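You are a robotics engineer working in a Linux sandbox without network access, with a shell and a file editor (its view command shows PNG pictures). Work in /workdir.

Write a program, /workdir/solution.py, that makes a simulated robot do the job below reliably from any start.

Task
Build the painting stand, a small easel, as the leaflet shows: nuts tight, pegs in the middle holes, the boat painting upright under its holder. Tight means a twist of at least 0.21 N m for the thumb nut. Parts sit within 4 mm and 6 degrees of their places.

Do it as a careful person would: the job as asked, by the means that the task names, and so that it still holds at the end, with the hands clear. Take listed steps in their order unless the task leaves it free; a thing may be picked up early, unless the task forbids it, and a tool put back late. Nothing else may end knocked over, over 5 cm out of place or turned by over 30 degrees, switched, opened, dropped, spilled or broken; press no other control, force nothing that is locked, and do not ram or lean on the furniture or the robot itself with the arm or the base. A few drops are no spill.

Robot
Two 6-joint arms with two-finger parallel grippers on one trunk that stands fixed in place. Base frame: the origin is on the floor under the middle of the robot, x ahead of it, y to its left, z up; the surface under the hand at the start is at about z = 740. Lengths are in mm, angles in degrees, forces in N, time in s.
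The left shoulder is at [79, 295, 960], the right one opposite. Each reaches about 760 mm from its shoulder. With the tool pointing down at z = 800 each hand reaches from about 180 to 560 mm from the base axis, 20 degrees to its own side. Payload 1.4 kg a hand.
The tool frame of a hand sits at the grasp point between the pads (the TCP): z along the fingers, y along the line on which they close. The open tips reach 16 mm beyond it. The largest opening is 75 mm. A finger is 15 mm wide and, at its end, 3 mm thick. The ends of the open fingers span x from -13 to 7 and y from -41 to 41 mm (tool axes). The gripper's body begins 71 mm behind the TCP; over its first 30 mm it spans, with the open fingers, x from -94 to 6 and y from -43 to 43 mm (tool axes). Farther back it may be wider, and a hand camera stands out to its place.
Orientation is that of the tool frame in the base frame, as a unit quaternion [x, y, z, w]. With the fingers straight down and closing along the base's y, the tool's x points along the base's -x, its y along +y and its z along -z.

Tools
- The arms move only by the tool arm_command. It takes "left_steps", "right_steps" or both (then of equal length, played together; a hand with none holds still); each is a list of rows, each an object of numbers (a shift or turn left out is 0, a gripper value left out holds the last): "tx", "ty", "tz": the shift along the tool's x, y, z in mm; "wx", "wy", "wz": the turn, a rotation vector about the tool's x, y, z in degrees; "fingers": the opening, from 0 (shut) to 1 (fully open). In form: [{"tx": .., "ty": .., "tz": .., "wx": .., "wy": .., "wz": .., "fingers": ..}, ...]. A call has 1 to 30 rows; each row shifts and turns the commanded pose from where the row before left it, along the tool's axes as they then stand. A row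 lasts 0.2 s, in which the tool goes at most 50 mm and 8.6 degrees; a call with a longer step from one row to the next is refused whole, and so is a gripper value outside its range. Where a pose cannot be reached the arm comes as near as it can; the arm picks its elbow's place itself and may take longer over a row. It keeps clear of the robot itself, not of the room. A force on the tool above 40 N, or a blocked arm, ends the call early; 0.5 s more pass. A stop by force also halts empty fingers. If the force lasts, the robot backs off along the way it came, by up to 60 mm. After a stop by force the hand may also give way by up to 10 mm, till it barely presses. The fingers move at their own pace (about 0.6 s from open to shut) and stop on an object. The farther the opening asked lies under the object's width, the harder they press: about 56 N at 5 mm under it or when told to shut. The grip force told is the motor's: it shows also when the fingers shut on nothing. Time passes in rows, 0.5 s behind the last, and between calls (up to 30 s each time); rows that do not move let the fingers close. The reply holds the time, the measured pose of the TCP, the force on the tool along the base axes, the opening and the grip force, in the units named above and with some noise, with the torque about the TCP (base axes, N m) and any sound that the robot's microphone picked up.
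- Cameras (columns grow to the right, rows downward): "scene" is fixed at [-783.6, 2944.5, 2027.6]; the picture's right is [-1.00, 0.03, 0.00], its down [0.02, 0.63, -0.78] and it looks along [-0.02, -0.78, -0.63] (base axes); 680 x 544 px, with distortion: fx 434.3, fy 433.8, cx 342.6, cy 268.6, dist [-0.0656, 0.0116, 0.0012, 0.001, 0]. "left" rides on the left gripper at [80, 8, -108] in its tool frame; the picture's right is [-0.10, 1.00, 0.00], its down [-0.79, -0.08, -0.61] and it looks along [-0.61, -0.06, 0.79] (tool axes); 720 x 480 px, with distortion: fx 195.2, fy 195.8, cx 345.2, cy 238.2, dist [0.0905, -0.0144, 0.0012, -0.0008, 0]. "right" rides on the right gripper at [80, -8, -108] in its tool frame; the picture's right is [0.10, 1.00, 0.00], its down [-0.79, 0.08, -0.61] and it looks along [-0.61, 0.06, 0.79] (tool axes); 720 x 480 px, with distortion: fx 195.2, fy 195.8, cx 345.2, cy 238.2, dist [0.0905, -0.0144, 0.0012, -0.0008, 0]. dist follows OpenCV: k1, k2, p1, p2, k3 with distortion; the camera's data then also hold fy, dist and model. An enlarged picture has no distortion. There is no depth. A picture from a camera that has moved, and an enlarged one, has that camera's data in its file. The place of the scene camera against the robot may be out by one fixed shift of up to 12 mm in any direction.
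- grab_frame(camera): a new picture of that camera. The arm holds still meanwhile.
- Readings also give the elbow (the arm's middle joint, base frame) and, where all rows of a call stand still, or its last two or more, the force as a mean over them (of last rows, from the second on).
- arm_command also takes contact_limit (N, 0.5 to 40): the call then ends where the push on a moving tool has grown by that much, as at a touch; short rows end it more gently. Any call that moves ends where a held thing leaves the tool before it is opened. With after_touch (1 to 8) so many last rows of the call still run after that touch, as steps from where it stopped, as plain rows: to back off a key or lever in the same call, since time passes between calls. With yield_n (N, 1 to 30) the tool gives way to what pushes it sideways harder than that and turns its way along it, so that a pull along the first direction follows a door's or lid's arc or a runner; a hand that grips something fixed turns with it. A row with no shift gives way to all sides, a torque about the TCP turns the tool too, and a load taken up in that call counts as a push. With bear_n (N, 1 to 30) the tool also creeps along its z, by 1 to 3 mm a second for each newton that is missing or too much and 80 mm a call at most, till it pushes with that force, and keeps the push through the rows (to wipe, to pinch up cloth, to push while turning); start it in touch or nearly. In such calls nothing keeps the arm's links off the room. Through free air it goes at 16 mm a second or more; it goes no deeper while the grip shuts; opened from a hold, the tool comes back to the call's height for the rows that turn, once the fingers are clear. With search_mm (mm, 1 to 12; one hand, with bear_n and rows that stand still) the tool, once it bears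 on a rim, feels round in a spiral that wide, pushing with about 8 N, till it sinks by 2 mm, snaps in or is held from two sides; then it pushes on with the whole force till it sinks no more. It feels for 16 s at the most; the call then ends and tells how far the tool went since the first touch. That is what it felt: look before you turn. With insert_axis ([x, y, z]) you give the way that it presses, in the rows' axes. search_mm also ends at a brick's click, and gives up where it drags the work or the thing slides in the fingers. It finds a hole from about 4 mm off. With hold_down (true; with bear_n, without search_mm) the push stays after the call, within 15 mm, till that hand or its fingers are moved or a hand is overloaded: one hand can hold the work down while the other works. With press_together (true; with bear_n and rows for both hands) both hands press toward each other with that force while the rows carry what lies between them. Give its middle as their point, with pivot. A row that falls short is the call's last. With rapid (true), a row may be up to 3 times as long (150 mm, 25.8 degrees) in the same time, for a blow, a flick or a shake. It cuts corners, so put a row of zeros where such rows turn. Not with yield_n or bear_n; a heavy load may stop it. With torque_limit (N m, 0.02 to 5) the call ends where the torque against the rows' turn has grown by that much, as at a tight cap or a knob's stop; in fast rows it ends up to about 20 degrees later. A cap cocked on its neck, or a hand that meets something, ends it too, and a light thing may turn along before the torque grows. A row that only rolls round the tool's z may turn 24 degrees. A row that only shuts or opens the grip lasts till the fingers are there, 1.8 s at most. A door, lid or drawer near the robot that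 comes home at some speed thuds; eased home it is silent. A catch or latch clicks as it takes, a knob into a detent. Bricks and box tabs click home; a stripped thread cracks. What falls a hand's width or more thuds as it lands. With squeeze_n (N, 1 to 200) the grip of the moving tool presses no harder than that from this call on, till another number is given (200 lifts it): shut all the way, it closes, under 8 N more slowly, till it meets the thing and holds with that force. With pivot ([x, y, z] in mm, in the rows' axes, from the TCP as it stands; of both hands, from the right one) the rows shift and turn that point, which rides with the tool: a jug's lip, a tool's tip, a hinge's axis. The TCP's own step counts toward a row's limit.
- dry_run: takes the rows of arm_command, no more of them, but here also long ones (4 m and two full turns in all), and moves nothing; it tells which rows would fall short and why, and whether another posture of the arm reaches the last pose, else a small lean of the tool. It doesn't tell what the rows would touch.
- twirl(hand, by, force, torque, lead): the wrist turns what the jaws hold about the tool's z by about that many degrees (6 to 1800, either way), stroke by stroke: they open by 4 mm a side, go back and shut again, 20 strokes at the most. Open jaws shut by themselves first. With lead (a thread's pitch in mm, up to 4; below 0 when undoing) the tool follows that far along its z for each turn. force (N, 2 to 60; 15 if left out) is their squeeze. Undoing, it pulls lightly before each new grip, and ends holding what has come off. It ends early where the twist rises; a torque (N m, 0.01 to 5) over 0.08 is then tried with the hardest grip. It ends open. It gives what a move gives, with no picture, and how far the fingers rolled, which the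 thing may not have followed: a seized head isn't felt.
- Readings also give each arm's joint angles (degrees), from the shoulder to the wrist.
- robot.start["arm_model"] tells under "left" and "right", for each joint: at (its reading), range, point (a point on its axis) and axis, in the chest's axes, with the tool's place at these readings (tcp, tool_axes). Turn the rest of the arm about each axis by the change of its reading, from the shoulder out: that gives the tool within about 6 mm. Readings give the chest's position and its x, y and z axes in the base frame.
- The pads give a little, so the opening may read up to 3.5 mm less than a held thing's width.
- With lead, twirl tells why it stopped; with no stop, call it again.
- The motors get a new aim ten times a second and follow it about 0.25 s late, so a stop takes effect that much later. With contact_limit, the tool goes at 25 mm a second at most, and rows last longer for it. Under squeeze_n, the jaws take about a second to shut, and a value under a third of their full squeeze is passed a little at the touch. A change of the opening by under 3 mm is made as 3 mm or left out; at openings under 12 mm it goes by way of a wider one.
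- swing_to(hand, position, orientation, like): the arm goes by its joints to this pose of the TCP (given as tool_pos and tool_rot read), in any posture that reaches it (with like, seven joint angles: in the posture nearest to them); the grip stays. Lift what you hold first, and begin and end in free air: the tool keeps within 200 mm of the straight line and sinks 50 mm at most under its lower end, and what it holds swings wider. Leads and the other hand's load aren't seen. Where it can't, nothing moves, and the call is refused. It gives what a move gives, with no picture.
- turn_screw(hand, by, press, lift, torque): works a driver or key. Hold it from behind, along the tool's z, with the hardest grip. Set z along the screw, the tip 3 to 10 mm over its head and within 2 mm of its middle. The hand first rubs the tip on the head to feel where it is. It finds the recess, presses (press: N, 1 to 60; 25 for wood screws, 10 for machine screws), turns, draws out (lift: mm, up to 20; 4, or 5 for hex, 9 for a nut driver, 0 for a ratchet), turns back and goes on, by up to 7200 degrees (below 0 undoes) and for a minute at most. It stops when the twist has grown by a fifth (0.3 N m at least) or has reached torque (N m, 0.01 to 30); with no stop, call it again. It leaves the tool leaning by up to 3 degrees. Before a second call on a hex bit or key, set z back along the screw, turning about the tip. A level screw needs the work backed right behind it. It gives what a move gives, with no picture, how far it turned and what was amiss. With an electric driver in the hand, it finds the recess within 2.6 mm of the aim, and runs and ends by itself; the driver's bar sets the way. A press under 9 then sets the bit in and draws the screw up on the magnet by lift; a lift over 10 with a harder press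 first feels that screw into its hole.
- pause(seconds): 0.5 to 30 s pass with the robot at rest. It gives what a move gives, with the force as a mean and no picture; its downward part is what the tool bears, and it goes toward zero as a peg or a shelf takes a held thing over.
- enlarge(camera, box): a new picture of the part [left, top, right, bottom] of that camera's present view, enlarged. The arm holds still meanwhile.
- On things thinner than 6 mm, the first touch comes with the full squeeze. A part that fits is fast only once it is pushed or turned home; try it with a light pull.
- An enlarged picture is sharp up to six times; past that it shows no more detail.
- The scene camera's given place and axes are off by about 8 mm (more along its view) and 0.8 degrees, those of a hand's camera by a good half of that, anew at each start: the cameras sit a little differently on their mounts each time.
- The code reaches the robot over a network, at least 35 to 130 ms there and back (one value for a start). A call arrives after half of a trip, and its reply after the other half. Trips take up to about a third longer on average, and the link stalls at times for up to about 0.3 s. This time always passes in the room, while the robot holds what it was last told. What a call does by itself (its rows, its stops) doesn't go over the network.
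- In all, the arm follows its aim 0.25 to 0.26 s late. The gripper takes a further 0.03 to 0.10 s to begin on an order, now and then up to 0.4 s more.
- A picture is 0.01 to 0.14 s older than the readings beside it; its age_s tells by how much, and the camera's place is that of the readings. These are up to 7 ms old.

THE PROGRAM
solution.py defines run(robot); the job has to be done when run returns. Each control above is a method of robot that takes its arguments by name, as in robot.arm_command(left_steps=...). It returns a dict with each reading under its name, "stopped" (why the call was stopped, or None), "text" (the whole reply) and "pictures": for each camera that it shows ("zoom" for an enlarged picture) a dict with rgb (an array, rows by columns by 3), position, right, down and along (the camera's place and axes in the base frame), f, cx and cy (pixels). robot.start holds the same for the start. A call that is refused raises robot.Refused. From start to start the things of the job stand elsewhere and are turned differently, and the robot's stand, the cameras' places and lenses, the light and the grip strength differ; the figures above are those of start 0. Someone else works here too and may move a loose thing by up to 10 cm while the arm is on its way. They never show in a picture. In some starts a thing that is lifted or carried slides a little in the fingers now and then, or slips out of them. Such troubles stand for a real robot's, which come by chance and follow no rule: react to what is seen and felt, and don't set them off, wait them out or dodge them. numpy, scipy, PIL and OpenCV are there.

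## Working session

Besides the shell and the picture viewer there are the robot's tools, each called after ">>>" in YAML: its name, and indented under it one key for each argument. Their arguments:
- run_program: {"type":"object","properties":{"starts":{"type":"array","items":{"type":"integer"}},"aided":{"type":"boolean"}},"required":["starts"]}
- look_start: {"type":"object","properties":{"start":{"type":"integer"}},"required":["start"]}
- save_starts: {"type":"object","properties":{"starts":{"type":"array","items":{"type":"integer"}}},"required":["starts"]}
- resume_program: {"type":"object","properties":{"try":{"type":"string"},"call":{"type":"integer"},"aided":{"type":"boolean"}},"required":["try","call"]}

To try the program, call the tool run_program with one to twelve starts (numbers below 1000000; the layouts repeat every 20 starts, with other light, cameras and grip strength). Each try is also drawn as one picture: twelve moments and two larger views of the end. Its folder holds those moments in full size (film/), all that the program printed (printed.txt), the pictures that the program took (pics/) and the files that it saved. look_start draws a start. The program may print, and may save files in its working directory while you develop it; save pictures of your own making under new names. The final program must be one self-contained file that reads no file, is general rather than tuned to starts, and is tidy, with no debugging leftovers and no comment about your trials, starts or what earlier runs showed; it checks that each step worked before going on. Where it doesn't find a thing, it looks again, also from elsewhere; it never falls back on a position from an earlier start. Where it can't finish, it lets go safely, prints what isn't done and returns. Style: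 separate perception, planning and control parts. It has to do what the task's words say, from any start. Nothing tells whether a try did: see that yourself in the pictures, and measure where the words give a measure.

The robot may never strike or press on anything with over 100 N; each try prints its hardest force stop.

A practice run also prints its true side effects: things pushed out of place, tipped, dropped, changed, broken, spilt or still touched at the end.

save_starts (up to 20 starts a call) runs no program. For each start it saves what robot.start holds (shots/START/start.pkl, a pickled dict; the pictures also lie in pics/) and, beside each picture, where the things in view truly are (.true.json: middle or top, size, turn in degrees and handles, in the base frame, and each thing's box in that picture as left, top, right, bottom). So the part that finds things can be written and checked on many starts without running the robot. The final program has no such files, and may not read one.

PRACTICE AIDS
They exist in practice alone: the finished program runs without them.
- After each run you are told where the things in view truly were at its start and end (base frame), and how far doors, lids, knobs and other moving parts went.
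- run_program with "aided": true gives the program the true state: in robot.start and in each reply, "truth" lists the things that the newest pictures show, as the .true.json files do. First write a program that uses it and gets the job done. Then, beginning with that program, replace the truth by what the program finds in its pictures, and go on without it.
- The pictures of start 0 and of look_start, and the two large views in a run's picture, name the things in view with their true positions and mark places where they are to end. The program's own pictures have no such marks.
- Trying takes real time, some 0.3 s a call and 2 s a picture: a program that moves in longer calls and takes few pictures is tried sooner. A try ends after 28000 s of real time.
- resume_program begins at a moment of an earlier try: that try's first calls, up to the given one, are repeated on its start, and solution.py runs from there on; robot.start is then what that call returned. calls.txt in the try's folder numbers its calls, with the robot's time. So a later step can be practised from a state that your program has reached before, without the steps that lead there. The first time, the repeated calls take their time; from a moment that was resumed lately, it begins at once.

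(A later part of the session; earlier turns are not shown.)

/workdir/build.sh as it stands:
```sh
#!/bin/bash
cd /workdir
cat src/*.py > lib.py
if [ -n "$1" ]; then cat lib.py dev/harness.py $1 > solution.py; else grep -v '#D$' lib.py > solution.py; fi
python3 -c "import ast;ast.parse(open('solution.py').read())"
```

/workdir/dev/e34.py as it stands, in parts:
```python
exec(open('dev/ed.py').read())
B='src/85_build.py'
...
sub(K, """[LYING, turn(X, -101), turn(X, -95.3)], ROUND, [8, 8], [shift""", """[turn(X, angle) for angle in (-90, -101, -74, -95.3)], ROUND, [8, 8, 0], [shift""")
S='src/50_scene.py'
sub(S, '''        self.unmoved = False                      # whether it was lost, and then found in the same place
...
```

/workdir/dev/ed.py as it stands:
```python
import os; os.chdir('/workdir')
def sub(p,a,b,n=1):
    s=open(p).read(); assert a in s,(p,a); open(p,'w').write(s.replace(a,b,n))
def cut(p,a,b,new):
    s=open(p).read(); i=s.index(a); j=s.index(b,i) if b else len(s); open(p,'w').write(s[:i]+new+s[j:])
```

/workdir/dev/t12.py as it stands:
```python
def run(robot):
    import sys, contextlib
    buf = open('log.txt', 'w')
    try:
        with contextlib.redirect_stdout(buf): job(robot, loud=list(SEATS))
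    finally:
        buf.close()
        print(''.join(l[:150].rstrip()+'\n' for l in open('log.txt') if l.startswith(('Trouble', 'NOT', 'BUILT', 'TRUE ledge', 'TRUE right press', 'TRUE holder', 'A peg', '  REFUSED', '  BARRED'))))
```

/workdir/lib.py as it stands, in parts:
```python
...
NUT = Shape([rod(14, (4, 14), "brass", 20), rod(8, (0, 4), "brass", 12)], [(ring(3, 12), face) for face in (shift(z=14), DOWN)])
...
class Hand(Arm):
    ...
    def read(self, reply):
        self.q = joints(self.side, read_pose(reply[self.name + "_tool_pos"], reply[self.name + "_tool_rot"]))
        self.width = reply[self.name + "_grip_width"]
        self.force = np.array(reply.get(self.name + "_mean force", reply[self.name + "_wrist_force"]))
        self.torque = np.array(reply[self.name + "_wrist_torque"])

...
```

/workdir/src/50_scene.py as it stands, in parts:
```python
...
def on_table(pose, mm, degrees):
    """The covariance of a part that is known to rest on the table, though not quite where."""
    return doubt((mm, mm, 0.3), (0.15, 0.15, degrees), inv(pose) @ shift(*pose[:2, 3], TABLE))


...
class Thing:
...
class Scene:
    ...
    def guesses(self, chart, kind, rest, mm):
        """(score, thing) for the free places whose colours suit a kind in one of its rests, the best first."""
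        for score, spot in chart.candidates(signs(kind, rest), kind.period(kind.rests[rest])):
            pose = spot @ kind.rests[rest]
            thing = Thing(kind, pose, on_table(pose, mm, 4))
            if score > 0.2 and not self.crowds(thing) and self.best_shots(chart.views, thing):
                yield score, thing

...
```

```bash
cd /workdir && python3 - <<'E'
exec(open('dev/ed.py').read())
sub('src/50_scene.py','''            thing = Thing(kind, pose, on_table(pose, mm, 4))
''','''            thing = Thing(kind, pose, on_table(pose, mm, 14 if kind.shape is NUT else 4))
''')
E
awk '/CP right peg/{f=1} /CP ledge/{f=0} f' runs/066_start146/log.txt | grep -v '^    \[' | cut -c1-190 | head -90
```

```text
CP right peg call=843 t=1365
[843] take ledge left m=4.2 last=True at [525. 351. 778.] z=[ -0.  -0. -10.] w=5.0 skew=0
  s100 l ledge 0.53/268 [-2.5  1.1  0.4 -0.   0.2  0.4] x1 
  s101 l ledge* 0.49/150 [-0.   0.   1.  -0.2  0.3 -0.2] x0 
  width 4.4
  s102 l ledge* 0.35/126 [ 0.1 -0.2 -0.7 -0.6 -0.2 -0.2] ledge* 0.34/126 [ 0.1 -0.2 -0.7 -0.6 -0.2 -0.2] x-1 NO
  along ledge 12 0.27 [22 22 24 26 26 26 26 26 26 26 20 19 22 17 16 14 15]
  s103 l base 0.51/599 [-3.2  4.4  0.6 -0.2 -0.7 -0.1] ledge* 0.45/129 [ 1.   1.3 -6.7 -1.3 -3.3 -0.8] x22 
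  s104 r base 0.42/630 [ 0.9 -4.7 -2.1 -0.4 -0.   0.4] ledge* 0.38/497 [-1.4  1.8 -1.3 -0.2  2.5 -0.7] x22 
  s105 r base 0.33/807 [ 1.5  1.1  2.3  0.2  0.3 -0.4] ledge* 0.34/317 [-1.9 -5.2  6.8 -0.3  1.9  0.8] x106 
  s106 l ledge* 0.42/153 [-0.1  0.4 -2.6 -0.4  0.1  0.4] x2 
  s107 l base 0.48/587 [-0.1  0.9  2.5  0.4 -0.  -0.5] ledge* 0.41/151 [-0.2  0.2 -0.5 -0.4  0.5  0.2] x3 
  pushed -5.7 
  s108 r base 0.48/526 [ 0.2 -3.6 -5.2 -0.6 -0.5  0.2] ledge* 0.44/508 [-5.1  0.8  0.3 -0.3  1.3  0.2] x20 
  s109 r base 0.35/748 [ 0.8  1.6  3.7  0.3  0.6 -0. ] ledge* 0.34/145 [ 1.1 -1.8  4.   0.7  0.6  0.1] ledge* 0.38/149 [ 4.4 -2.7  7.6  0.4  1.1  0.5] x12 NO
  s110 r base 0.48/535 [-0.7 -0.6 -0.4 -0.2 -0.  -0. ] ledge* 0.44/514 [-0.  -0.3  0.8 -0.2  0.7  0.2] x14 
  centre [-6.9 -0.8  2.6 -7.   3.1 -3.8]
  s111 l base 0.48/567 [-2.1  4.   5.2  0.2  0.5 -0.1] ledge* 0.38/159 [ 0.  -0.6 -1.4 -0.4 -0.1  0. ] x17 
  s112 r base 0.48/631 [ 2.1 -2.7 -5.3 -0.7 -0.4  0.1] ledge* 0.46/565 [ 0.1  1.4 -0.8  0.   0.1 -0.3] x14 
  s113 r base 0.36/797 [ 0.6  0.3  2.2  0.4  0.4 -0.2] ledge* 0.28/142 [ 0.8 -3.4  1.8  0.3  0.2  0.2] ledge* 0.34/128 [ 7.7 -3.4  2.3 -0.2 -1.3  0.2] x6 NO
  s114 r base 0.49/637 [-0.8 -0.9 -0.2 -0.3 -0.   0.2] ledge* 0.49/549 [-0.8 -0.1  0.2  0.1  0.3  0.3] x4 
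  s115 l ledge* 0.40/162 [-0.1 -0.4 -2.3 -0.3 -0.1  0.3] x2 
  s116 l base 0.52/564 [ 0.6  2.3  3.9  0.8  0.3 -0.5] ledge* 0.41/166 [-0.  -0.1  0.1 -0.3  0.   0. ] x7 
  pushed -0.6 
  s117 r base 0.51/533 [ 0.2 -2.7 -1.6  0.3  0.2  0.4] ledge* 0.47/518 [0.8 1.1 5.9 0.2 0.8 0.3] x27 
  s118 r base 0.36/788 [-0.8 -0.3  1.3 -0.1 -0.   0.2] ledge* 0.34/146 [ 0.4 -4.1  3.9  0.5  0.6  0.5] ledge* 0.34/151 [ 1.3 -4.2  4.5  0.5  0.6  0.5] x3 NO
  s119 r base 0.50/527 [-1.2 -1.9 -3.2 -0.1 -0.1  0.4] ledge* 0.50/491 [ 2.7 -3.9 -0.2 -0.3  0.4  0.8] x93 
  centre [ 4.6 -6.2  6.7  4.6 -3.8  7.8]
  s120 r base 0.53/587 [ 0.7  1.5 -1.5 -0.4 -0.2 -0.1] ledge 0.45/455 [-4.8  0.8  2.1 -5.7 -1.5 -1.2] x14 
  s121 r base 0.39/716 [-2.  -2.   1.8  0.1  0.4  0.4] ledge 0.32/297 [ 3.2 -8.2  2.   0.1  0.7  1.9] ledge 0.36/318 [ 7.3 -9.2  5.4 -0.3  1.4  2.2] x6 NO
  s122 r base 0.38/706 [-0.9 -1.5  1.4 -0.   0.4  0.1] ledge 0.14/176 [ 1.5 -3.3  2.4 -0.7  0.1 -0.1] ledge 0.33/178 [10.  -9.8  6.7 -0.5  1.4  2. ] x6 NO
  s123 r base 0.48/577 [ 0.4  0.3 -1.3 -0.1 -0.2  0. ] ledge 0.47/499 [-0.2  1.1 -0.3 -0.1  0.3  0.1] x5 
result ledge [-5.4 -1.   3.2] [-5.3 -1.2 -1.1]
Trouble: the ledge does not sit in its place
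  s124 l base 0.60/732 [-0.7  3.   6.4  0.3  0.2 -0.4] x21 
  s125 r base 0.40/867 [-0.3 -2.5  0.9  0.3 -0.   0.6] ledge 0.15/330 [-0.1 -3.6  5.2 -4.9  0.2  0.4] ledge 0.37/313 [  4.4  -6.4   8.1 -10.3  -0.5   0.8] x13 
  s126 r base 0.52/546 [ 1.1  1.2  1.2 -0.1  0.1 -0. ] ledge 0.52/548 [ 3.3  0.7  1.6 -0.3  0.6  0.4] x32 
result ledge [ 6.1 -8.8  7.3] [-10.6  -0.3   0.5]
  s127 l ledge* 0.40/121 [ 0.8 -0.1 -7.7 -1.  -1.9 -0.3] x7 
  s128 l base 0.34/501 [-1.9  2.6  0.2  0.4 -0.1  0. ] ledge* 0.38/125 [-0.3  0.3 -1.9  0.   0.9  0.1] x4 
  s129 r base 0.47/634 [ 2.1 -1.4 -0.1 -0.7  0.1  0.1] ledge* 0.54/521 [ 2.3 -0.1  5.7  1.6  2.3  0.5] x46 
  s130 r base 0.42/808 [ 0.3  0.8  2.6  0.3  0.3 -0.3] ledge* 0.38/293 [-3.4  0.1  4.8  0.9  0.5 -0.1] x39 
  s131 l ledge* 0.39/153 [ 0.1  0.  -3.  -0.4 -0.1 -0.2] x1 
  s132 l base 0.46/578 [0.2 1.5 6.1 0.4 0.6 0. ] ledge* 0.39/157 [-0.1 -0.1 -0.1 -0.3  0.1 -0. ] x10 
  pushed -2.4 
  s133 r base 0.50/545 [-0.3 -2.5 -3.9  0.3 -0.1  0.1] ledge* 0.51/522 [-1.4 -0.3  4.9  0.   0.9  0.6] x28 
  s134 r base 0.35/797 [-0.3 -0.5  0.7 -0.2 -0.2  0.1] ledge* 0.34/160 [ 0.3 -3.3  3.1 -0.5 -0.1  0. ] ledge* 0.33/161 [ 1.8 -3.4  3.8 -0.8 -0.2  0. ] x3 NO
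  s135 r base 0.49/536 [-0.5  0.4 -0.3 -0.4 -0.  -0. ] ledge* 0.51/539 [-0.8 -0.4  0.5  0.2  0.1  0.2] x7 
  centre [-0.2 -2.4  5.3 -0.2 -1.   5.5]
  s136 r base 0.51/585 [ 0.7  0.6 -0.4 -0.  -0.  -0.1] ledge 0.53/463 [-0.9  0.9  1.  -3.9 -1.2  0.2] x5 
  s137 r base 0.35/696 [-1.6 -0.5  0.6 -0.1  0.4  0.2] ledge 0.30/200 [-1.2 -3.5  2.7  0.1 -0.4 -0.4] ledge 0.30/200 [-1.4 -3.4  2.6  0.2 -0.4 -0.4] x4 NO
  s138 r base 0.35/691 [-0.9 -0.4 -0.6  0.1  0.  -0. ] ledge 0.31/229 [-0.8 -3.7  1.5  0.1 -0.6 -0.1] ledge 0.31/231 [-0.  -3.9  1.7 -1.9 -0.5 -0.1] x3 NO
  s139 r base 0.37/568 [-1.5  2.2 -0.   0.3  0.2  0.7] ledge 0.52/358 [ 0.2 -0.9  2.8  0.2 -0.3 -0.2] x46 
result ledge [-0.2 -3.2  3.5] [-3.9 -1.7 -0.4]
Trouble: the ledge does not sit in its place
  s140 l base 0.63/733 [-1.6 -0.2  5.8  0.1  0.2 -0.1] x22 
  s141 r base 0.46/642 [ 0.6 -0.7  1.2  0.2  0.1  0.3] ledge 0.54/447 [-0.9 -0.1  2.7 -8.9 -1.4  0.4] x22 
  s142 r base 0.36/733 [ 0.9  1.1 -1.3 -0.  -0.1 -0.2] ledge 0.31/231 [ 0.9 -0.9 -0.5 -0.1 -0.4 -0.1] ledge 0.31/230 [ 1.8 -1.  -0.2 -2.  -0.4 -0.1] x2 NO
  s143 r base 0.39/569 [-1.6  1.9 -0.4  0.1  0.1  0.7] ledge 0.54/358 [ 0.7 -0.3  0.9 -0.  -0.1 -0.1] x34 
result ledge [-0.3 -3.5  2.7] [-8.9 -1.7 -0.2]
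  s144 l ledge* 0.38/154 [-1.   1.1 -3.6  0.1  2.9 -0.4] x4 
  [1060] stopped: stopped in row 2 (left hand): the held thing left the tool; the commanded pose is now the measured one
Trouble: the ledge has slipped out of the fingers
  s145 r base 0.41/696 [ 0.7 -1.1  1.2  0.1  0.1 -0.1] ledge 0.38/466 [ 6.7 -3.6  3.7  1.4 -1.5  0.3] x10 
  s146 r base 0.44/586 [ 0.5  2.   1.6 -0.2 -0.  -0.2] ledge 0.43/635 [-1.2 -0.3  3.  -1.2  0.3  0.5] x40 
result ledge [ 6.  -2.7  2.7] [ 0.9 -1.5  0.7]
Trouble: the ledge does not sit in its place
  s147 l base 0.59/767 [ 2.1 -1.3 -1.  -0.4 -0.2 -0.2] x2 
  s148 r base 0.46/640 [-2.2 -0.8 -0.2  0.1  0.1  0.3] ledge 0.52/438 [-4.3 -1.6  1.1 -4.5 -2.3  0.2] x10 
  s149 r base 0.27/729 [ 1.2  2.2 -0.8 -0.2 -0.5 -0.4] base 0.27/728 [ 1.2  2.2 -0.8 -0.2 -0.5 -0.4] ledge 0.25/184 [ 1.6 -0.7  0.6  0.5 -0.5 -0.3] ledge 0.26/184 [ 1.8 -0.7  0.6  0.5 -0.5 -
  s150 r base 0.52/573 [ 0.6  2.3  0.8 -0.1 -0.2 -0.2] ledge 0.47/542 [ 0.8  2.1 -0.5 -0.1  0.2 -0.2] x20 
result ledge [-1.3 -2.5  1.3] [-4.5 -2.3 -0.3]
  s151 l ledge* 0.48/118 [ 0.9  0.1 -5.2 -0.7 -1.5 -0.7] x4 
  s152 l base 0.35/519 [-0.2  3.2  2.3  0.3  0.2  0.2] ledge* 0.43/121 [-0.3  0.2 -1.6 -0.   0.5  0.4] x5 
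  s153 r base 0.49/684 [ 0.4 -2.5 -2.5 -0.5 -0.3 -0.1] ledge* 0.56/520 [0.2 0.  3.8 1.6 1.4 0.7] x31 
  s154 r base 0.43/908 [ 0.2  1.   1.2  0.2 -0.   0. ] ledge* 0.38/261 [-1.9 -0.1  3.5  1.   0.1 -0.2] x28 
  s155 l ledge* 0.41/152 [ 0.2  0.1 -2.9 -0.4 -0.5  0.1] x1 
  s156 l base 0.51/616 [-0.1 -0.6  7.4  0.4  0.5 -0.1] ledge* 0.41/152 [-0.2  0.1 -0.6 -0.3  0.4  0.1] x14 
  pushed -11.2 astray
  s157 r base 0.43/685 [-0.3  0.2 -4.3  0.  -0.3 -0. ] ledge* 0.46/327 [-2.1  0.8  5.4 -0.3  1.1 -0.1] x30 
  s158 r base 0.44/569 [-1.3  0.1  2.5  0.1  0.4  0.2] ledge* 0.49/559 [-0.1  0.5  2.7 -0.   0.7  0.3] x13 
  watched -2.4 
  s159 r base 0.48/574 [ 0.9 -0.1 -2.6 -0.1 -0.1 -0. ] ledge* 0.48/454 [ 0.7  0.7 -2.9 -0.1 -0.1  0.1] x4 
  s160 r base 0.39/664 [ 0.7  0.5  1.   0.3 -0.1 -0.1] ledge* 0.33/246 [-1.2  0.4  0.3  0.4  0.   0.1] ledge* 0.34/245 [-1.5  0.4  0.2  0.4  0.1  0.1] x3 NO
  s161 r base 0.46/541 [-0.7 -0.4 -0.2 -0.1  0.   0.1] ledge* 0.47/527 [-0.5  0.4 -0.7 -0.2  0.2  0.3] x2 
  centre [ 0.8 -1.2 -3.3  0.8 -0.2 -2. ]
  s162 r base 0.49/585 [ 0.2  0.7 -0.1 -0.1  0.1  0. ] ledge 0.45/516 [ 0.1  0.7 -3.   1.   0.3  0.8] x2 
  s163 r base 0.32/637 [-0.4 -1.7  0.   0.1  0.2  0.3] ledge 0.36/318 [-0.1 -1.5  1.   0.2 -0.2  0.8] x28 
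result ledge [ 0.2  0.3 -1.8] [ 1.2 -0.   0.8]
```

```bash
cd /workdir && ./build.sh dev/t12.py && rm -rf runs/04* runs/05[0-9]*
```

```text
(no output)
```

>>> run_program:
  starts: [152,153,154,155,156,157,158,159]

```text
start 152: the program ran to its end; ended at 1810 s after 1165 calls; force stops 0; side effects: none; picture: runs/075_start152/film.png
truly, at the start (base frame, mm): easel base middle [443.0, -21.0, 775.0], turned -84.0 degrees; easel upright middle [317.0, 293.0, 749.0], turned -3.0 degrees; ledge peg middle [325.0, -260.0, 758.0], turned -89.0 degrees; easel upright middle [408.0, 249.0, 749.0], turned 1.0 degrees; ledge peg middle [326.0, -321.0, 758.0], turned -89.0 degrees; easel mast middle [256.0, 320.0, 746.0], turned 2.0 degrees; cross rail middle [450.0, 275.0, 747.0], turned -90.0 degrees; canvas ledge middle [539.0, 264.0, 755.0], turned -77.0 degrees; canvas holder middle [394.0, -430.0, 751.0], turned -124.0 degrees; boat painting middle [510.0, -314.0, 836.0], turned -100.0 degrees; thumb nut middle [238.0, 32.0, 747.0], turned -66.0 degrees; thumb nut middle [274.0, -196.0, 747.0], turned 39.0 degrees; peg rest middle [321.0, -291.0, 749.0], turned -89.0 degrees; slotted rest middle [510.0, -314.0, 755.0], turned -100.0 degrees
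truly, at the end (base frame, mm): easel base middle [345.0, -27.0, 775.0], turned -82.0 degrees; easel upright middle [332.0, 72.0, 871.0], turned 98.0 degrees; ledge peg middle [298.0, 68.0, 844.0], turned -96.0 degrees; easel upright middle [359.0, -125.0, 871.0], turned 98.0 degrees; ledge peg middle [325.0, -130.0, 844.0], turned -96.0 degrees; easel mast middle [353.0, -25.0, 920.0], turned 97.0 degrees; cross rail middle [359.0, -25.0, 962.0], turned -83.0 degrees; canvas ledge middle [310.0, -30.0, 857.0], turned -82.0 degrees; canvas holder middle [359.0, -24.0, 1043.0], turned -83.0 degrees; boat painting middle [337.0, -28.0, 950.0], turned -83.0 degrees; thumb nut middle [374.0, -123.0, 976.0], turned -90.0 degrees; thumb nut middle [347.0, 74.0, 976.0], turned 67.0 degrees; peg rest middle [321.0, -291.0, 749.0], turned -88.0 degrees; slotted rest middle [509.0, -314.0, 755.0], turned -100.0 degrees
BUILT

start 153: the program ran to its end; ended at 1912 s after 1143 calls; force stops 0; side effects: none; picture: runs/075_start153/film.png
truly, at the start (base frame, mm): easel base middle [491.0, -129.0, 775.0], turned 79.0 degrees; easel upright middle [440.0, 163.0, 749.0], turned -4.0 degrees; ledge peg middle [500.0, -348.0, 758.0], turned -91.0 degrees; easel upright middle [500.0, 154.0, 749.0], turned -6.0 degrees; ledge peg middle [500.0, -409.0, 758.0], turned -91.0 degrees; easel mast middle [381.0, 225.0, 746.0], turned 0.0 degrees; cross rail middle [559.0, 174.0, 747.0], turned -89.0 degrees; canvas ledge middle [629.0, 168.0, 755.0], turned -83.0 degrees; canvas holder middle [387.0, -519.0, 751.0], turned -14.0 degrees; boat painting middle [641.0, -428.0, 836.0], turned -63.0 degrees; thumb nut middle [337.0, -325.0, 747.0], turned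 145.0 degrees; thumb nut middle [648.0, -534.0, 747.0], turned -9.0 degrees; peg rest middle [496.0, -379.0, 749.0], turned -91.0 degrees
truly, at the end (base frame, mm): easel base middle [337.0, -114.0, 773.0], turned -94.0 degrees; easel upright middle [341.0, -14.0, 870.0], turned 86.0 degrees; ledge peg middle [308.0, -12.0, 842.0], turned -98.0 degrees; easel upright middle [329.0, -214.0, 870.0], turned 86.0 degrees; ledge peg middle [295.0, -211.0, 842.0], turned -93.0 degrees; easel mast middle [342.0, -114.0, 919.0], turned -94.0 degrees; cross rail middle [347.0, -115.0, 961.0], turned -93.0 degrees; canvas ledge middle [300.0, -112.0, 855.0], turned -94.0 degrees; canvas holder middle [347.0, -114.0, 1041.0], turned -94.0 degrees; boat painting middle [325.0, -113.0, 949.0], turned -93.0 degrees; thumb nut middle [342.0, -215.0, 975.0], turned 75.0 degrees; thumb nut middle [354.0, -15.0, 975.0], turned -20.0 degrees; peg rest middle [496.0, -381.0, 749.0], turned -89.0 degrees; slotted rest middle [640.0, -429.0, 755.0], turned -63.0 degrees
  REFUSED left [ 75.9  70.7  66.  -61.1 170.5 -16.5] [-28.6  36.5 101.9  82.   22.8 -92.1] out of reach, approached as far as the arm can: row 1 (row
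  REFUSED left [ 75.9  70.9  65.7 -61.3 170.6 -16.8] [-28.6  36.5 101.9  82.   22.8 -92.1] out of reach, approached as far as the arm can: row 1 (row
  REFUSED left [ 75.9  70.7  66.  -61.1 170.5 -16.5] [-28.5  36.6 101.8  82.1  22.9 -92.2] out of reach, approached as far as the arm can: row 1 (row
  REFUSED right [ 67.8   3.1 142.7  48.3 137.8  48.6] [-22.9   0.2 100.5  79.   89.9 -14.9] out of reach, approached as far as the arm can: row 2 (row
  REFUSED right [ 67.8   3.2 142.7  48.2 137.9  48.7] [-22.9   0.2 100.5  79.   89.9 -14.9] out of reach, approached as far as the arm can: row 1 (row
  REFUSED right [ 67.8   3.2 142.7  48.2 137.9  48.7] [-22.9   0.2 100.5  79.   89.9 -14.9] out of reach, approached as far as the arm can: row 1 (row
  REFUSED right [ 66.2   2.9 143.6  44.4 139.   45.4] [-23.1   0.2 100.1  79.3  89.7 -14.9] out of reach, approached as far as the arm can: row 5 (row
BUILT

start 154: the program ran to its end; ended at 2211 s after 1275 calls; force stops 0; side effects: none; picture: runs/075_start154/film.png
truly, at the start (base frame, mm): easel base middle [380.0, -141.0, 775.0], turned -3.0 degrees; easel upright middle [291.0, 152.0, 749.0], turned -2.0 degrees; ledge peg middle [329.0, -347.0, 758.0], turned -124.0 degrees; easel upright middle [338.0, 170.0, 749.0], turned -2.0 degrees; ledge peg middle [296.0, -397.0, 758.0], turned -124.0 degrees; easel mast middle [206.0, 152.0, 746.0], turned -9.0 degrees; cross rail middle [400.0, 177.0, 747.0], turned -93.0 degrees; canvas ledge middle [471.0, 158.0, 755.0], turned 85.0 degrees; canvas holder middle [201.0, -434.0, 751.0], turned -166.0 degrees; boat painting middle [494.0, -432.0, 836.0], turned -98.0 degrees; thumb nut middle [195.0, -281.0, 747.0], turned -96.0 degrees;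 thumb nut middle [191.0, -559.0, 747.0], turned 70.0 degrees; peg rest middle [309.0, -369.0, 749.0], turned -124.0 degrees; slotted rest middle [494.0, -432.0, 755.0], turned -98.0 degrees
truly, at the end (base frame, mm): easel base middle [339.0, -114.0, 775.0], turned -88.0 degrees; easel upright middle [336.0, -14.0, 871.0], turned 92.0 degrees; ledge peg middle [301.0, -15.0, 844.0], turned -75.0 degrees; easel upright middle [343.0, -213.0, 871.0], turned 92.0 degrees; ledge peg middle [309.0, -214.0, 844.0], turned 120.0 degrees; easel mast middle [347.0, -114.0, 920.0], turned -88.0 degrees; cross rail middle [352.0, -114.0, 962.0], turned -88.0 degrees; canvas ledge middle [305.0, -115.0, 857.0], turned -88.0 degrees; canvas holder middle [353.0, -113.0, 1042.0], turned -88.0 degrees; boat painting middle [330.0, -113.0, 950.0], turned -88.0 degrees; thumb nut middle [357.0, -213.0, 976.0], turned 174.0 degrees; peg rest middle [308.0, -370.0, 749.0], turned -124.0 degrees; slotted rest middle [493.0, -431.0, 755.0], turned -97.0 degrees
  REFUSED right [ 68.8  -4.8 146.7  41.7 139.9  37.4] [-22.4   0.8  99.5  79.6  90.3 -14.5] out of reach, approached as far as the arm can: row 2 (row
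  REFUSED right [ 68.6  -4.9 146.9  41.2 139.7  37.2] [-22.4   0.8  99.4  79.6  90.3 -14.5] out of reach, approached as far as the arm can: row 2 (row
  REFUSED right [ 67.4  -2.6 146.   38.8 140.9  36.8] [-22.5   0.9  99.4  79.7  90.2 -14.5] out of reach, approached as far as the arm can: row 5 (row
Trouble: the holder is not where it was
BUILT

start 155: the program ran to its end; ended at 1727 s after 1073 calls; force stops 0; side effects: none; picture: runs/075_start155/film.png
truly, at the start (base frame, mm): easel base middle [352.0, 33.0, 775.0], turned 88.0 degrees; easel upright middle [271.0, 366.0, 749.0], turned 1.0 degrees; ledge peg middle [324.0, -203.0, 758.0], turned -53.0 degrees; easel upright middle [334.0, 305.0, 749.0], turned 3.0 degrees; ledge peg middle [360.0, -252.0, 758.0], turned -53.0 degrees; easel mast middle [214.0, 351.0, 746.0], turned -2.0 degrees; cross rail middle [422.0, 318.0, 747.0], turned 92.0 degrees; canvas ledge middle [521.0, 259.0, 755.0], turned -91.0 degrees; canvas holder middle [389.0, -344.0, 751.0], turned -17.0 degrees; boat painting middle [469.0, -229.0, 836.0], turned -84.0 degrees; thumb nut middle [175.0, -61.0, 747.0], turned -11.0 degrees; thumb nut middle [304.0, -324.0, 747.0], turned 98.0 degrees; peg rest middle [339.0, -230.0, 749.0], turned -53.0 degrees; slotted rest middle [469.0, -229.0, 755.0], turned -84.0 degrees
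truly, at the end (base frame, mm): easel base middle [335.0, 33.0, 775.0], turned -96.0 degrees; easel upright middle [345.0, 133.0, 871.0], turned 84.0 degrees; ledge peg middle [290.0, -63.0, 844.0], turned -102.0 degrees; easel upright middle [324.0, -66.0, 871.0], turned 84.0 degrees; ledge peg middle [312.0, 137.0, 844.0], turned -109.0 degrees; easel mast middle [342.0, 33.0, 920.0], turned -96.0 degrees; cross rail middle [348.0, 33.0, 962.0], turned 84.0 degrees; canvas ledge middle [300.0, 37.0, 857.0], turned -96.0 degrees; canvas holder middle [348.0, 33.0, 1043.0], turned -96.0 degrees; boat painting middle [326.0, 34.0, 950.0], turned -96.0 degrees; thumb nut middle [360.0, 131.0, 976.0], turned 175.0 degrees; thumb nut middle [339.0, -68.0, 976.0], turned 46.0 degrees; peg rest middle [338.0, -230.0, 749.0], turned -52.0 degrees; slotted rest middle [468.0, -229.0, 755.0], turned -84.0 degrees
Trouble: the holder is not where it was
BUILT

start 156: the program ran to its end; ended at 2109 s after 1273 calls; force stops 0; side effects: none; picture: runs/075_start156/film.png
truly, at the start (base frame, mm): easel base middle [521.0, 18.0, 775.0], turned 98.0 degrees; easel upright middle [292.0, 393.0, 749.0], turned -3.0 degrees; ledge peg middle [322.0, -169.0, 758.0], turned -76.0 degrees; easel upright middle [351.0, 384.0, 749.0], turned 0.0 degrees; ledge peg middle [337.0, -228.0, 758.0], turned -76.0 degrees; easel mast middle [202.0, 426.0, 746.0], turned 8.0 degrees; cross rail middle [333.0, 27.0, 747.0], turned -100.0 degrees; canvas ledge middle [435.0, 386.0, 755.0], turned -76.0 degrees; canvas holder middle [206.0, -350.0, 751.0], turned -82.0 degrees; boat painting middle [485.0, -233.0, 836.0], turned -106.0 degrees; thumb nut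 middle [214.0, 37.0, 747.0], turned -164.0 degrees; thumb nut middle [288.0, -390.0, 747.0], turned 102.0 degrees; peg rest middle [325.0, -200.0, 749.0], turned -76.0 degrees; slotted rest middle [485.0, -233.0, 755.0], turned -106.0 degrees
truly, at the end (base frame, mm): easel base middle [371.0, 49.0, 775.0], turned -104.0 degrees; easel upright middle [346.0, -48.0, 871.0], turned 76.0 degrees; ledge peg middle [314.0, -39.0, 844.0], turned 63.0 degrees; easel upright middle [395.0, 146.0, 871.0], turned 75.0 degrees; ledge peg middle [362.0, 155.0, 844.0], turned -116.0 degrees; easel mast middle [378.0, 47.0, 920.0], turned -104.0 degrees; cross rail middle [384.0, 46.0, 962.0], turned 76.0 degrees; canvas ledge middle [338.0, 58.0, 857.0], turned -104.0 degrees; canvas holder middle [383.0, 45.0, 1042.0], turned -104.0 degrees; boat painting middle [362.0, 51.0, 950.0], turned -104.0 degrees; thumb nut middle [409.0, 142.0, 976.0], turned -124.0 degrees; thumb nut middle [361.0, -52.0, 976.0], turned 85.0 degrees; peg rest middle [325.0, -200.0, 749.0], turned -76.0 degrees; slotted rest middle [483.0, -233.0, 755.0], turned -106.0 degrees; figure thigh middle [350.0, -780.0, 777.0], turned -90.0 degrees
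Trouble: the rail has slipped out of the fingers
Trouble: the rail is not where it was
Trouble: the base has slipped out of the fingers
Trouble: the peg is not where it was
BUILT

start 157: the program ran to its end; ended at 3991 s after 3203 calls; force stops 1, the hardest at 41 N; side effects: none; picture: runs/075_start157/film.png
truly, at the start (base frame, mm): easel base middle [306.0, -144.0, 775.0], turned 169.0 degrees; easel upright middle [263.0, 207.0, 749.0], turned -7.0 degrees; ledge peg middle [350.0, -319.0, 758.0], turned -83.0 degrees; easel upright middle [324.0, 158.0, 749.0], turned 2.0 degrees; ledge peg middle [358.0, -380.0, 758.0], turned -83.0 degrees; easel mast middle [186.0, 227.0, 746.0], turned 0.0 degrees; cross rail middle [381.0, 254.0, 747.0], turned 85.0 degrees; canvas ledge middle [481.0, 212.0, 755.0], turned -96.0 degrees; canvas holder middle [281.0, -539.0, 751.0], turned -119.0 degrees; boat painting middle [489.0, -398.0, 836.0], turned -85.0 degrees; thumb nut middle [241.0, -315.0, 747.0], turned -100.0 degrees; thumb nut middle [215.0, -385.0, 747.0], turned 55.0 degrees; peg rest middle [350.0, -350.0, 749.0], turned -83.0 degrees; slotted rest middle [489.0, -398.0, 755.0], turned -85.0 degrees; leaflet middle [648.0, 168.0, 873.0], turned -87.0 degrees
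truly, at the end (base frame, mm): easel base middle [375.0, -132.0, 775.0], turned -97.0 degrees; easel upright middle [388.0, -33.0, 871.0], turned 83.0 degrees; ledge peg middle [339.0, -350.0, 758.0], turned -89.0 degrees; easel upright middle [363.0, -231.0, 871.0], turned 83.0 degrees; ledge peg middle [338.0, -409.0, 758.0], turned -90.0 degrees; easel mast middle [154.0, 349.0, 746.0], turned -22.0 degrees; cross rail middle [495.0, -66.0, 948.0], turned 161.0 degrees; canvas ledge middle [482.0, 222.0, 755.0], turned -97.0 degrees; canvas holder middle [281.0, -539.0, 751.0], turned -119.0 degrees; boat painting middle [508.0, -440.0, 836.0], turned -66.0 degrees; thumb nut middle [404.0, -34.0, 976.0], turned -116.0 degrees; thumb nut middle [304.0, -432.0, 749.0], turned 10.0 degrees; peg rest middle [335.0, -379.0, 749.0], turned -89.0 degrees; slotted rest middle [499.0, -421.0, 755.0], turned -66.0 degrees
Trouble: the nut and its place cannot be seen together
Trouble: the nut does not catch its thread
Trouble: the base is not to be found
Trouble: the nut does not catch its thread
Trouble: the nut is not where it was
Trouble: the nut does not catch its thread
Trouble: the left hand was stopped on its way
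  REFUSED left [-10.4   6.9 149.9   9.   85.7 -18.5] [-22.5   0.6  99.3  79.8  89.9 -14.3] out of reach, approached as far as the arm can: row 2 (row
  REFUSED left [-10.4   6.9 149.9   9.   85.7 -18.5] [-22.5   0.6  99.3  79.8  89.9 -14.3] out of reach, approached as far as the arm can: row 5 (row
  REFUSED left [-10.4   6.9 149.9   9.   85.7 -18.5] [-22.5   0.6  99.3  79.8  89.9 -14.3] out of reach, approached as far as the arm can: row 1 (row
  REFUSED left [ 20.4  -5.1 100.   87.4  75.6 -59. ] [-22.5   0.7  99.1  79.9  89.9 -14.3] out of reach, approached as far as the arm can: row 5 (row
Trouble: the left hand cannot reach there
Trouble: the nut and its place cannot be seen together
Trouble: the nut does not catch its thread
Trouble: the nut does not catch its thread
Trouble: the nut does not catch its thread
Trouble: the nut has slipped out of the fingers
Trouble: the nut does not catch its thread
Trouble: the nut does not catch its thread
Trouble: the nut does not catch its thread
Trouble: the nut is not where it was
NOT DONE right nut

start 158: the program ran to its end; ended at 1907 s after 1245 calls; force stops 0; side effects: none; picture: runs/075_start158/film.png
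truly, at the start (base frame, mm): easel base middle [459.0, -42.0, 775.0], turned -91.0 degrees; easel upright middle [379.0, 262.0, 749.0], turned -2.0 degrees; ledge peg middle [472.0, -295.0, 758.0], turned -72.0 degrees; easel upright middle [435.0, 235.0, 749.0], turned -1.0 degrees; ledge peg middle [490.0, -353.0, 758.0], turned -72.0 degrees; easel mast middle [284.0, 209.0, 746.0], turned 3.0 degrees; cross rail middle [496.0, 221.0, 747.0], turned -92.0 degrees; canvas ledge middle [567.0, 259.0, 755.0], turned -84.0 degrees; canvas holder middle [364.0, -385.0, 751.0], turned -164.0 degrees; boat painting middle [679.0, -321.0, 836.0], turned -117.0 degrees; thumb nut middle [335.0, -291.0, 747.0], turned -69.0 degrees; thumb nut middle [293.0, -402.0, 747.0], turned 167.0 degrees; peg rest middle [477.0, -325.0, 749.0], turned -72.0 degrees
truly, at the end (base frame, mm): easel base middle [369.0, -89.0, 775.0], turned -83.0 degrees; easel upright middle [380.0, -188.0, 871.0], turned 96.0 degrees; ledge peg middle [324.0, 6.0, 844.0], turned -84.0 degrees; easel upright middle [357.0, 10.0, 871.0], turned 97.0 degrees; ledge peg middle [346.0, -192.0, 844.0], turned -99.0 degrees; easel mast middle [375.0, -88.0, 920.0], turned -84.0 degrees; cross rail middle [381.0, -88.0, 962.0], turned -83.0 degrees; canvas ledge middle [334.0, -93.0, 857.0], turned -83.0 degrees; canvas holder middle [381.0, -87.0, 1043.0], turned -84.0 degrees; boat painting middle [359.0, -90.0, 950.0], turned -83.0 degrees; thumb nut middle [372.0, 12.0, 976.0], turned -138.0 degrees; thumb nut middle [395.0, -187.0, 976.0], turned 106.0 degrees; peg rest middle [476.0, -326.0, 749.0], turned -72.0 degrees
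Trouble: the rail is not where it was
Trouble: the mast has slipped out of the fingers
Trouble: the left hand cannot reach there
BUILT

start 159: the program ran to its end; ended at 1862 s after 1156 calls; force stops 0; side effects: none; picture: runs/075_start159/film.png
truly, at the start (base frame, mm): easel base middle [352.0, 45.0, 775.0], turned -175.0 degrees; easel upright middle [285.0, 331.0, 749.0], turned -3.0 degrees; ledge peg middle [406.0, -136.0, 758.0], turned -98.0 degrees; easel upright middle [339.0, 318.0, 749.0], turned 1.0 degrees; ledge peg middle [397.0, -197.0, 758.0], turned -98.0 degrees; easel mast middle [206.0, 361.0, 746.0], turned 5.0 degrees; cross rail middle [393.0, 340.0, 747.0], turned -86.0 degrees; canvas ledge middle [468.0, 358.0, 755.0], turned 85.0 degrees; canvas holder middle [321.0, -346.0, 751.0], turned 35.0 degrees; boat painting middle [514.0, -240.0, 836.0], turned -128.0 degrees; thumb nut middle [197.0, -152.0, 747.0], turned -93.0 degrees; thumb nut middle [427.0, -404.0, 747.0], turned -77.0 degrees; peg rest middle [397.0, -166.0, 749.0], turned -98.0 degrees; slotted rest middle [514.0, -240.0, 755.0], turned -128.0 degrees; leaflet middle [644.0, 290.0, 873.0], turned -82.0 degrees
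truly, at the end (base frame, mm): easel base middle [318.0, 54.0, 775.0], turned -98.0 degrees; easel upright middle [331.0, 153.0, 871.0], turned 82.0 degrees; ledge peg middle [272.0, -40.0, 844.0], turned -102.0 degrees; easel upright middle [305.0, -45.0, 871.0], turned 82.0 degrees; ledge peg middle [298.0, 158.0, 844.0], turned -100.0 degrees; easel mast middle [325.0, 53.0, 920.0], turned 82.0 degrees; cross rail middle [332.0, 52.0, 962.0], turned -98.0 degrees; canvas ledge middle [283.0, 60.0, 857.0], turned -97.0 degrees; canvas holder middle [331.0, 53.0, 1043.0], turned -98.0 degrees; boat painting middle [309.0, 56.0, 950.0], turned -98.0 degrees; thumb nut middle [346.0, 151.0, 976.0], turned -42.0 degrees; thumb nut middle [320.0, -47.0, 976.0], turned -112.0 degrees; peg rest middle [397.0, -164.0, 749.0], turned -100.0 degrees; slotted rest middle [508.0, -238.0, 755.0], turned -128.0 degrees; leaflet middle [644.0, 290.0, 873.0], turned -82.0 degrees
Trouble: the base is not where it was
Trouble: the ledge has slipped out of the fingers
BUILT
```

```bash
cd /workdir/runs && awk '/CP rail/{f=1} f' 075_start157/log.txt | grep -v '^    \[' | cut -c1-170 | head -130
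```

```text
CP rail call=246 t=332
[246] take nut right m=4.6 last=True at [ 236. -320.  761.] z=[ 1.  5. -9.] w=28.0 skew=0
  s39 r nut 0.79/108 [ 1.   0.5 -0.5  0.9 -0.6 -7.5] x4 
  s40 r nut* 0.87/89 [ 0.6  1.5 -0.7  0.5 -1.   0.1] x1 
  boss 47 15
  width 26.1
  s41 r nut* 0.88/92 [ 0.7  1.6 -1.1 -0.6  0.1  0.2] x1 
  boss 49 16
  s42 r base 0.03/219 [-0.9  0.7  0.8 -0.2 -0.4  0.3] base 0.12/221 [ 4.6 12.4  2.9  0.3  0.2  0.5] nut* 0.61/87 [ 0.2  0.3 -0.2  0.1 -0.1  0.1] x0 NO
  s43 r base 0.12/197 [-4.8  1.   2.   0.   0.1 -0.5] base 0.14/184 [ 5.4 -1.   8.3  0.8 -0.3 -0.4] nut* 0.86/73 [ 0.1  0.3 -0.3 -0.  -0.1  0. ] x0 NO
  s44 l base 0.06/272 [ 0.9 -3.1 -5.2 -0.1  0.1 -0.4] base 0.12/258 [  7.3   5.3 -13.9  -0.7  -1.8  -2.1] nut* 0.43/59 [-1.1 -5.7 -0.4 -0.4 -0.9 -0.3] x14 NO
  s45 l base 0.06/498 [-1.7  0.4 -0.5  0.2 -1.   0.4] base 0.05/500 [-3.2 -1.4  0.  -0.2 -1.1  0.5] nut* 0.10/36 [ 0.1 -0.  -1.4 -0.   0.2  0. ] x-1 NO
  s46 l base 0.04/550 [-3.1 -2.9  2.   0.   0.4  0.3] base 0.05/548 [ 5.8  5.6  5.6  0.6 -1.1 -0.9] nut* 0.28/24 [-0.9 -2.1  0.6 -0.3  0.  -0.2] x-1 NO
  s47 l base 0.03/388 [ 0.9  8.8 -0.1  0.5 -0.4  0.5] base 0.03/396 [ 2.6  9.4  0.7 -0.5  0.3  0.7] nut* 0.54/43 [-0.7 -3.   0.6 -0.8  0.  -0.2] x3 NO
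Trouble: the nut and its place cannot be seen together
[293] put_away
  s48 r nut* 0.77/89 [ 0.   1.   0.3  0.7 -0.2  0. ] x1 
  boss 37 10
  s49 r nut 0.70/109 [ 6.6  6.7 -0.1  0.5 -0.2 -2.5] x6 
  s50 r base 0.04/823 [ 6.6 -2.8 -3.2 -0.1  0.2  0.8] base 0.04/827 [ 3.6 -0.4 -3.1 -1.2 -1.   1.3] x-1 NO
[309] search base[354. -87. 858.]
  s51 l base 0.51/374 [ 2.5  1.9  2.5  0.1 -0.8 -1.3] x11 
[320] take nut left m=6.2 last=True at [359.  96. 763.] z=[  2.  -1. -10.] w=28.0 skew=0
  s52 l nut 0.79/111 [-2.9  1.9 -0.6  0.8 -0.1 -0.2] x3 
  s53 l nut* 0.91/97 [ 0.   0.5 -0.6  0.2  0.4  0.4] x0 
  boss 54 33
  width 26.8
  s54 l nut* 0.88/97 [ 0.  -0.   0.  -0.   0.1  0.3] x0 
  boss 51 32
  s55 l base 0.33/439 [ 0.4  0.3 -0.7 -0.2 -0.2 -0.3] nut* 0.86/90 [ 0.   0.1 -0.1  0.2  0.1  0.2] x1 
  s56 l base 0.46/539 [-0.4  0.2  1.4 -0.2  0.2  0.2] nut* 0.87/97 [ 0.   0.1 -0.1 -0.   0.1  0.2] x1 
  s57 l nut* 0.90/97 [-0.1 -0.1  0.1  0.4 -0.1  0.3] x0 
  boss 53 33
  s58 l base 0.46/588 [-0.4 -1.7 -0.2  0.4 -0.  -0.2] nut* 0.90/93 [ 0.   0.  -0.   0.   0.   0.2] x1 
  pushed 5.8 
  s59 l base 0.33/413 [-1.4 -0.1 -1.   0.4 -0.8  0.1] nut* 0.88/85 [-0.  -0.1  0.2  0.4 -0.2  0.2] x8 
   gap 0.17 [3.7 2.6 7.3] 7.8 0
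   gap 0.19 [-6.1  2.  17.8] 14.1 -8
  s60 l base 0.33/430 [-4.4  1.4  1.1 -0.4  1.2  0.5] nut* 0.87/90 [ 0.1  0.1 -0.1 -0.3  0.1  0.3] x5 
  s61 l base 0.44/536 [-0.6 -0.5 -0.2 -0.1 -0.   0.1] nut* 0.89/97 [-0.  -0.  -0.1 -0.1  0.   0.2] x0 
  s62 l nut* 0.89/97 [-0.  -0.1  0.2  0.3 -0.3  0.3] x0 
  boss 53 32
  s63 l base 0.41/597 [-1.4 -0.8  1.5  0.2 -0.2  0.1] nut* 0.88/93 [ 0.   0.  -0.   0.  -0.1  0.3] x1 
  pushed 4.3 
  s64 l base 0.32/403 [-1.7  0.5 -1.7  0.3 -0.7 -0.1] nut* 0.87/84 [ 0.   0.   0.   0.4 -0.1  0.2] x7 
   gap 0.16 [2.8 2.2 2.7] 6.8 -2
   gap 0.16 [-2.9  1.7  8.8] 11.8 -8
  s65 l base 0.30/421 [-3.1  1.2  0.6 -0.4  1.   0.3] nut* 0.86/90 [ 0.   0.  -0.  -0.1 -0.   0.3] x3 
  s66 l base 0.41/551 [-1.4  0.7  0.  -0.2 -0.  -0. ] nut* 0.88/97 [ 0.   0.1 -0.2 -0.2  0.   0.2] x1 
  s67 l nut* 0.89/97 [-0.1 -0.3  0.5  0.3 -0.3  0.3] x0 
  boss 53 30
  s68 l base 0.38/588 [-1.6 -1.1  1.4  0.3 -0.7 -0.1] nut* 0.88/94 [ 0.   0.1 -0.1  0.  -0.1  0.2] x3 
  pushed 5.5 
  s69 l base 0.33/411 [-0.3  0.9 -2.2  0.3 -0.4  0.1] nut* 0.86/83 [ 0.1  0.1 -0.2  0.4 -0.2  0.2] x4 
   gap 0.14 [1.  1.7 4.8] 6.7 2
   gap 0.21 [-4.2  2.2 16.1] 14.6 -4
  s70 l base 0.32/423 [-2.4  0.8 -1.  -0.   0.4  0.1] nut* 0.86/90 [ 0.1  0.1 -0.1  0.4 -0.1  0.3] x1 
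  s71 l base 0.50/540 [ 2.9 -0.2  1.  -0.3 -0.  -0.3] nut* 0.87/97 [ 0.   0.2 -0.2  0.3 -0.1  0.3] x4 
  s72 l nut* 0.89/97 [ 0.   0.1  0.   0.8 -0.5  0.3] x0 
  boss 53 28
  s73 l base 0.42/581 [-0.3 -1.9  0.5  0.5 -0.2 -0.1] nut* 0.88/94 [ 0.  -0.   0.   0.  -0.1  0.2] x2 
  pushed 6.2 
  s74 l base 0.36/404 [-1.   0.  -0.3  0.1 -0.3  0. ] nut* 0.84/84 [ 0.   0.1 -0.1  0.2 -0.1  0.3] x2 
   gap 0.13 [0.6 2.1 5.6] 6.8 -1
   gap 0.17 [-1.9  4.6 12.8] 13.0 -9
  s75 l base 0.33/428 [-3.8  1.8  0.4 -0.4  0.9  0.6] nut* 0.85/92 [ 0.1  0.1 -0.1 -0.2  0.   0.3] x4 
  s76 l base 0.45/550 [-1.6  0.5  0.4 -0.3 -0.2 -0.2] nut* 0.86/98 [-0.1 -0.2  0.3  0.2 -0.1  0.3] x2 
  s77 l nut* 0.88/97 [ 0.   0.1 -0.   0.7 -0.3  0.3] x0 
  boss 52 27
  s78 l base 0.42/590 [-0.5 -1.4  1.   0.3 -0.1  0.1] nut* 0.87/94 [-0.   0.1 -0.   0.1 -0.   0.3] x1 
  pushed 4.9 
  s79 l base 0.34/386 [-1.   0.  -1.   0.2 -0.6 -0.1] nut* 0.83/87 [ 0.   0.  -0.1  0.5 -0.   0.3] x4 
   gap 0.19 [2.3 2.  4.1] 6.2 0
   gap 0.21 [0.1 1.4 6.9] 11.4 -5
Trouble: the nut does not catch its thread
[565] put_away
  s80 l nut* 0.86/97 [ 0.2  0.5 -0.3  1.3 -0.5  0.4] x0 
  boss 51 25
  s81 l nut 0.84/110 [-0.4 -3.   0.3  1.  -0.6  2.4] x4 
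  s82 l base 0.05/571 [ 6.7  1.4  3.1 -0.5  0.3 -0.2] base 0.05/575 [ 2.7 -0.   0.7 -1.2 -0.2 -1.2] x-1 NO
[581] search base[227. 118. 857.]
Trouble: the base is not to be found
[653] search base[227. 118. 857.]
  s83 l base 0.44/716 [-0.7  0.9 -0.4 -0.5 -0.2  0.6] x4 
[659] take nut left m=2.6 last=True at [287. 340. 762.] z=[  0.  -1. -10.] w=28.0 skew=0
  s84 l nut 0.86/109 [ 1.2  0.3 -0.5 -0.6  0.4  1.5] x2 
  s85 l nut* 0.82/96 [-0.7 -1.6 -0.6 -0.9  0.7  0. ] x1 
  boss 45 23
  width 26.3
  s86 l nut* 0.80/96 [ 0.1  0.2  0.3  0.5 -0.2  0.1] x0 
  boss 42 19
  s87 l base 0.46/456 [-0.1  0.2  0.3  0.4 -0.2 -0. ] nut* 0.78/92 [-0.1 -0.  -0.1 -0.1 -0.   0.2] x1 
  s88 l base 0.40/532 [ 0.7  1.5  0.3 -0.3 -0.  -0.1] nut* 0.80/95 [ 0.1  0.1  0.2  0.  -0.   0.1] x2 
  s89 l nut* 0.82/96 [ 0.1  0.1  0.1 -0.3  0.2  0.1] x0 
  boss 46 21
  s90 l base 0.43/617 [ 0.1 -0.3  0.1 -0.1  0.1 -0.2] nut* 0.82/96 [ 0.  -0.  -0.   0.   0.   0.1] x0 
  pushed 7.4 
  s91 l base 0.37/459 [-0.4  1.6 -0.7  0.1 -0.1  0.3] nut* 0.78/84 [-0.1 -0.  -0.1 -0.3 -0.   0.1] x1 
   gap 0.15 [1.9 1.8 6.2] 7.9 6
   gap 0.14 [-2.8  2.8 12.7] 15.2 -3
  s92 l base 0.39/442 [-0.9  0.1  0.6  0.   0.5 -0.4] nut* 0.79/92 [ 0.  -0.  -0.  -0.2  0.   0.1] x1 
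  s93 l base 0.44/527 [-1.2 -0.8  0.   0.1  0.1  0.1] nut* 0.82/95 [ 0.  -0.   0.1 -0.1  0.1  0.1] x1 
  s94 l nut* 0.79/95 [-0.1 -0.1 -0.  -0.4  0.5  0.1] x0 
  boss 41 18
  s95 l base 0.46/619 [ 1.7  0.1  0.4 -0.2 -0.2 -0.4] nut* 0.78/95 [-0.  -0.  -0.   0.   0.1  0.1] x1 
  pushed 7.9 
  s96 l base 0.40/445 [ 0.8  0.1 -0.5  0.  -0.   0.1] nut* 0.77/83 [-0.1 -0.  -0.2 -0.2 -0.   0.1] x0 
   gap 0.16 [0.9 2.2 8. ] 6.9 1
   gap 0.18 [-0.2  1.8  9.8] 14.0 -5
  s97 l base 0.40/430 [-1.5  0.6  0.1  0.1  0.2  0. ] nut* 0.77/91 [ 0.  -0.  -0.  -0.2 -0.   0.1] x0 
  s98 l base 0.43/531 [ 0.3 -0.   0.4 -0.1 -0.3 -0. ] nut* 0.77/96 [-0.  -0.1 -0.1 -0.1  0.2  0.2] x1 
  s99 l nut* 0.80/95 [-0.  -0.   0.1 -0.4  0.3 -0. ] x0 
  boss 42 18
  s100 l base 0.42/684 [ 0.4  0.1  0.1 -0.2  0.  -0.1] nut* 0.80/87 [-0.  -0.   0.  -0.1  0.2  0.1] x0 
  pushed 7.0 
  s101 l base 0.39/443 [ 0.3 -0.4 -0.5  0.   0.2 -0.1] nut* 0.78/83 [-0.1 -0.1 -0.2 -0.2 -0.   0.1] x0 
   gap 0.19 [-0.   3.1  9.7] 6.7 -2
   gap 0.18 [-1.3  3.  12. ] 13.5 -2
  s102 l base 0.41/426 [-0.8  0.8  0.3  0.1  0.2 -0.1] nut* 0.77/93 [ 0.  -0.   0.  -0.2 -0.1  0.1] x0 
  s103 l base 0.42/551 [-0.5  0.3  0.8 -0.1  0.2  0.1] nut* 0.80/95 [ 0.1  0.1  0.2 -0.2  0.4  0.2] x1 
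  s104 l nut* 0.82/95 [-0.1 -0.2 -0.3 -0.2  0.3  0.2] x0 
  boss 44 21
  s105 l base 0.37/677 [ 1.1 -0.2 -0.5 -0.1 -0.1 -0.2] nut* 0.82/86 [-0.  -0.  -0.1 -0.   0.1  0.1] x0 
  pushed 6.1 
  s106 l base 0.39/412 [ 0.3 -0.  -0.5  0.  -0.2 -0. ] nut* 0.76/83 [-0.  -0.  -0.  -0.2 -0.1  0.1] x1 
   gap 0.19 [-0.1  3.4 10. ] 6.8 2
   gap 0.23 [-1.3  3.2 12.2] 12.9 -3
  s107 l base 0.39/446 [-1.   0.3  0.2  0.   0.2 -0.2] nut* 0.76/93 [-0.  -0.  -0.  -0.2  0.   0.1] x0 
  s108 l base 0.41/539 [-0.9 -0.3  0.7 -0.1 -0.1 -0.1] nut* 0.75/95 [ 0.1  0.   0.2 -0.2  0.3  0.1] x1 
  s109 l nut* 0.79/96 [-0.1 -0.1 -0.2 -0.5  0.5  0.2] x0 
```

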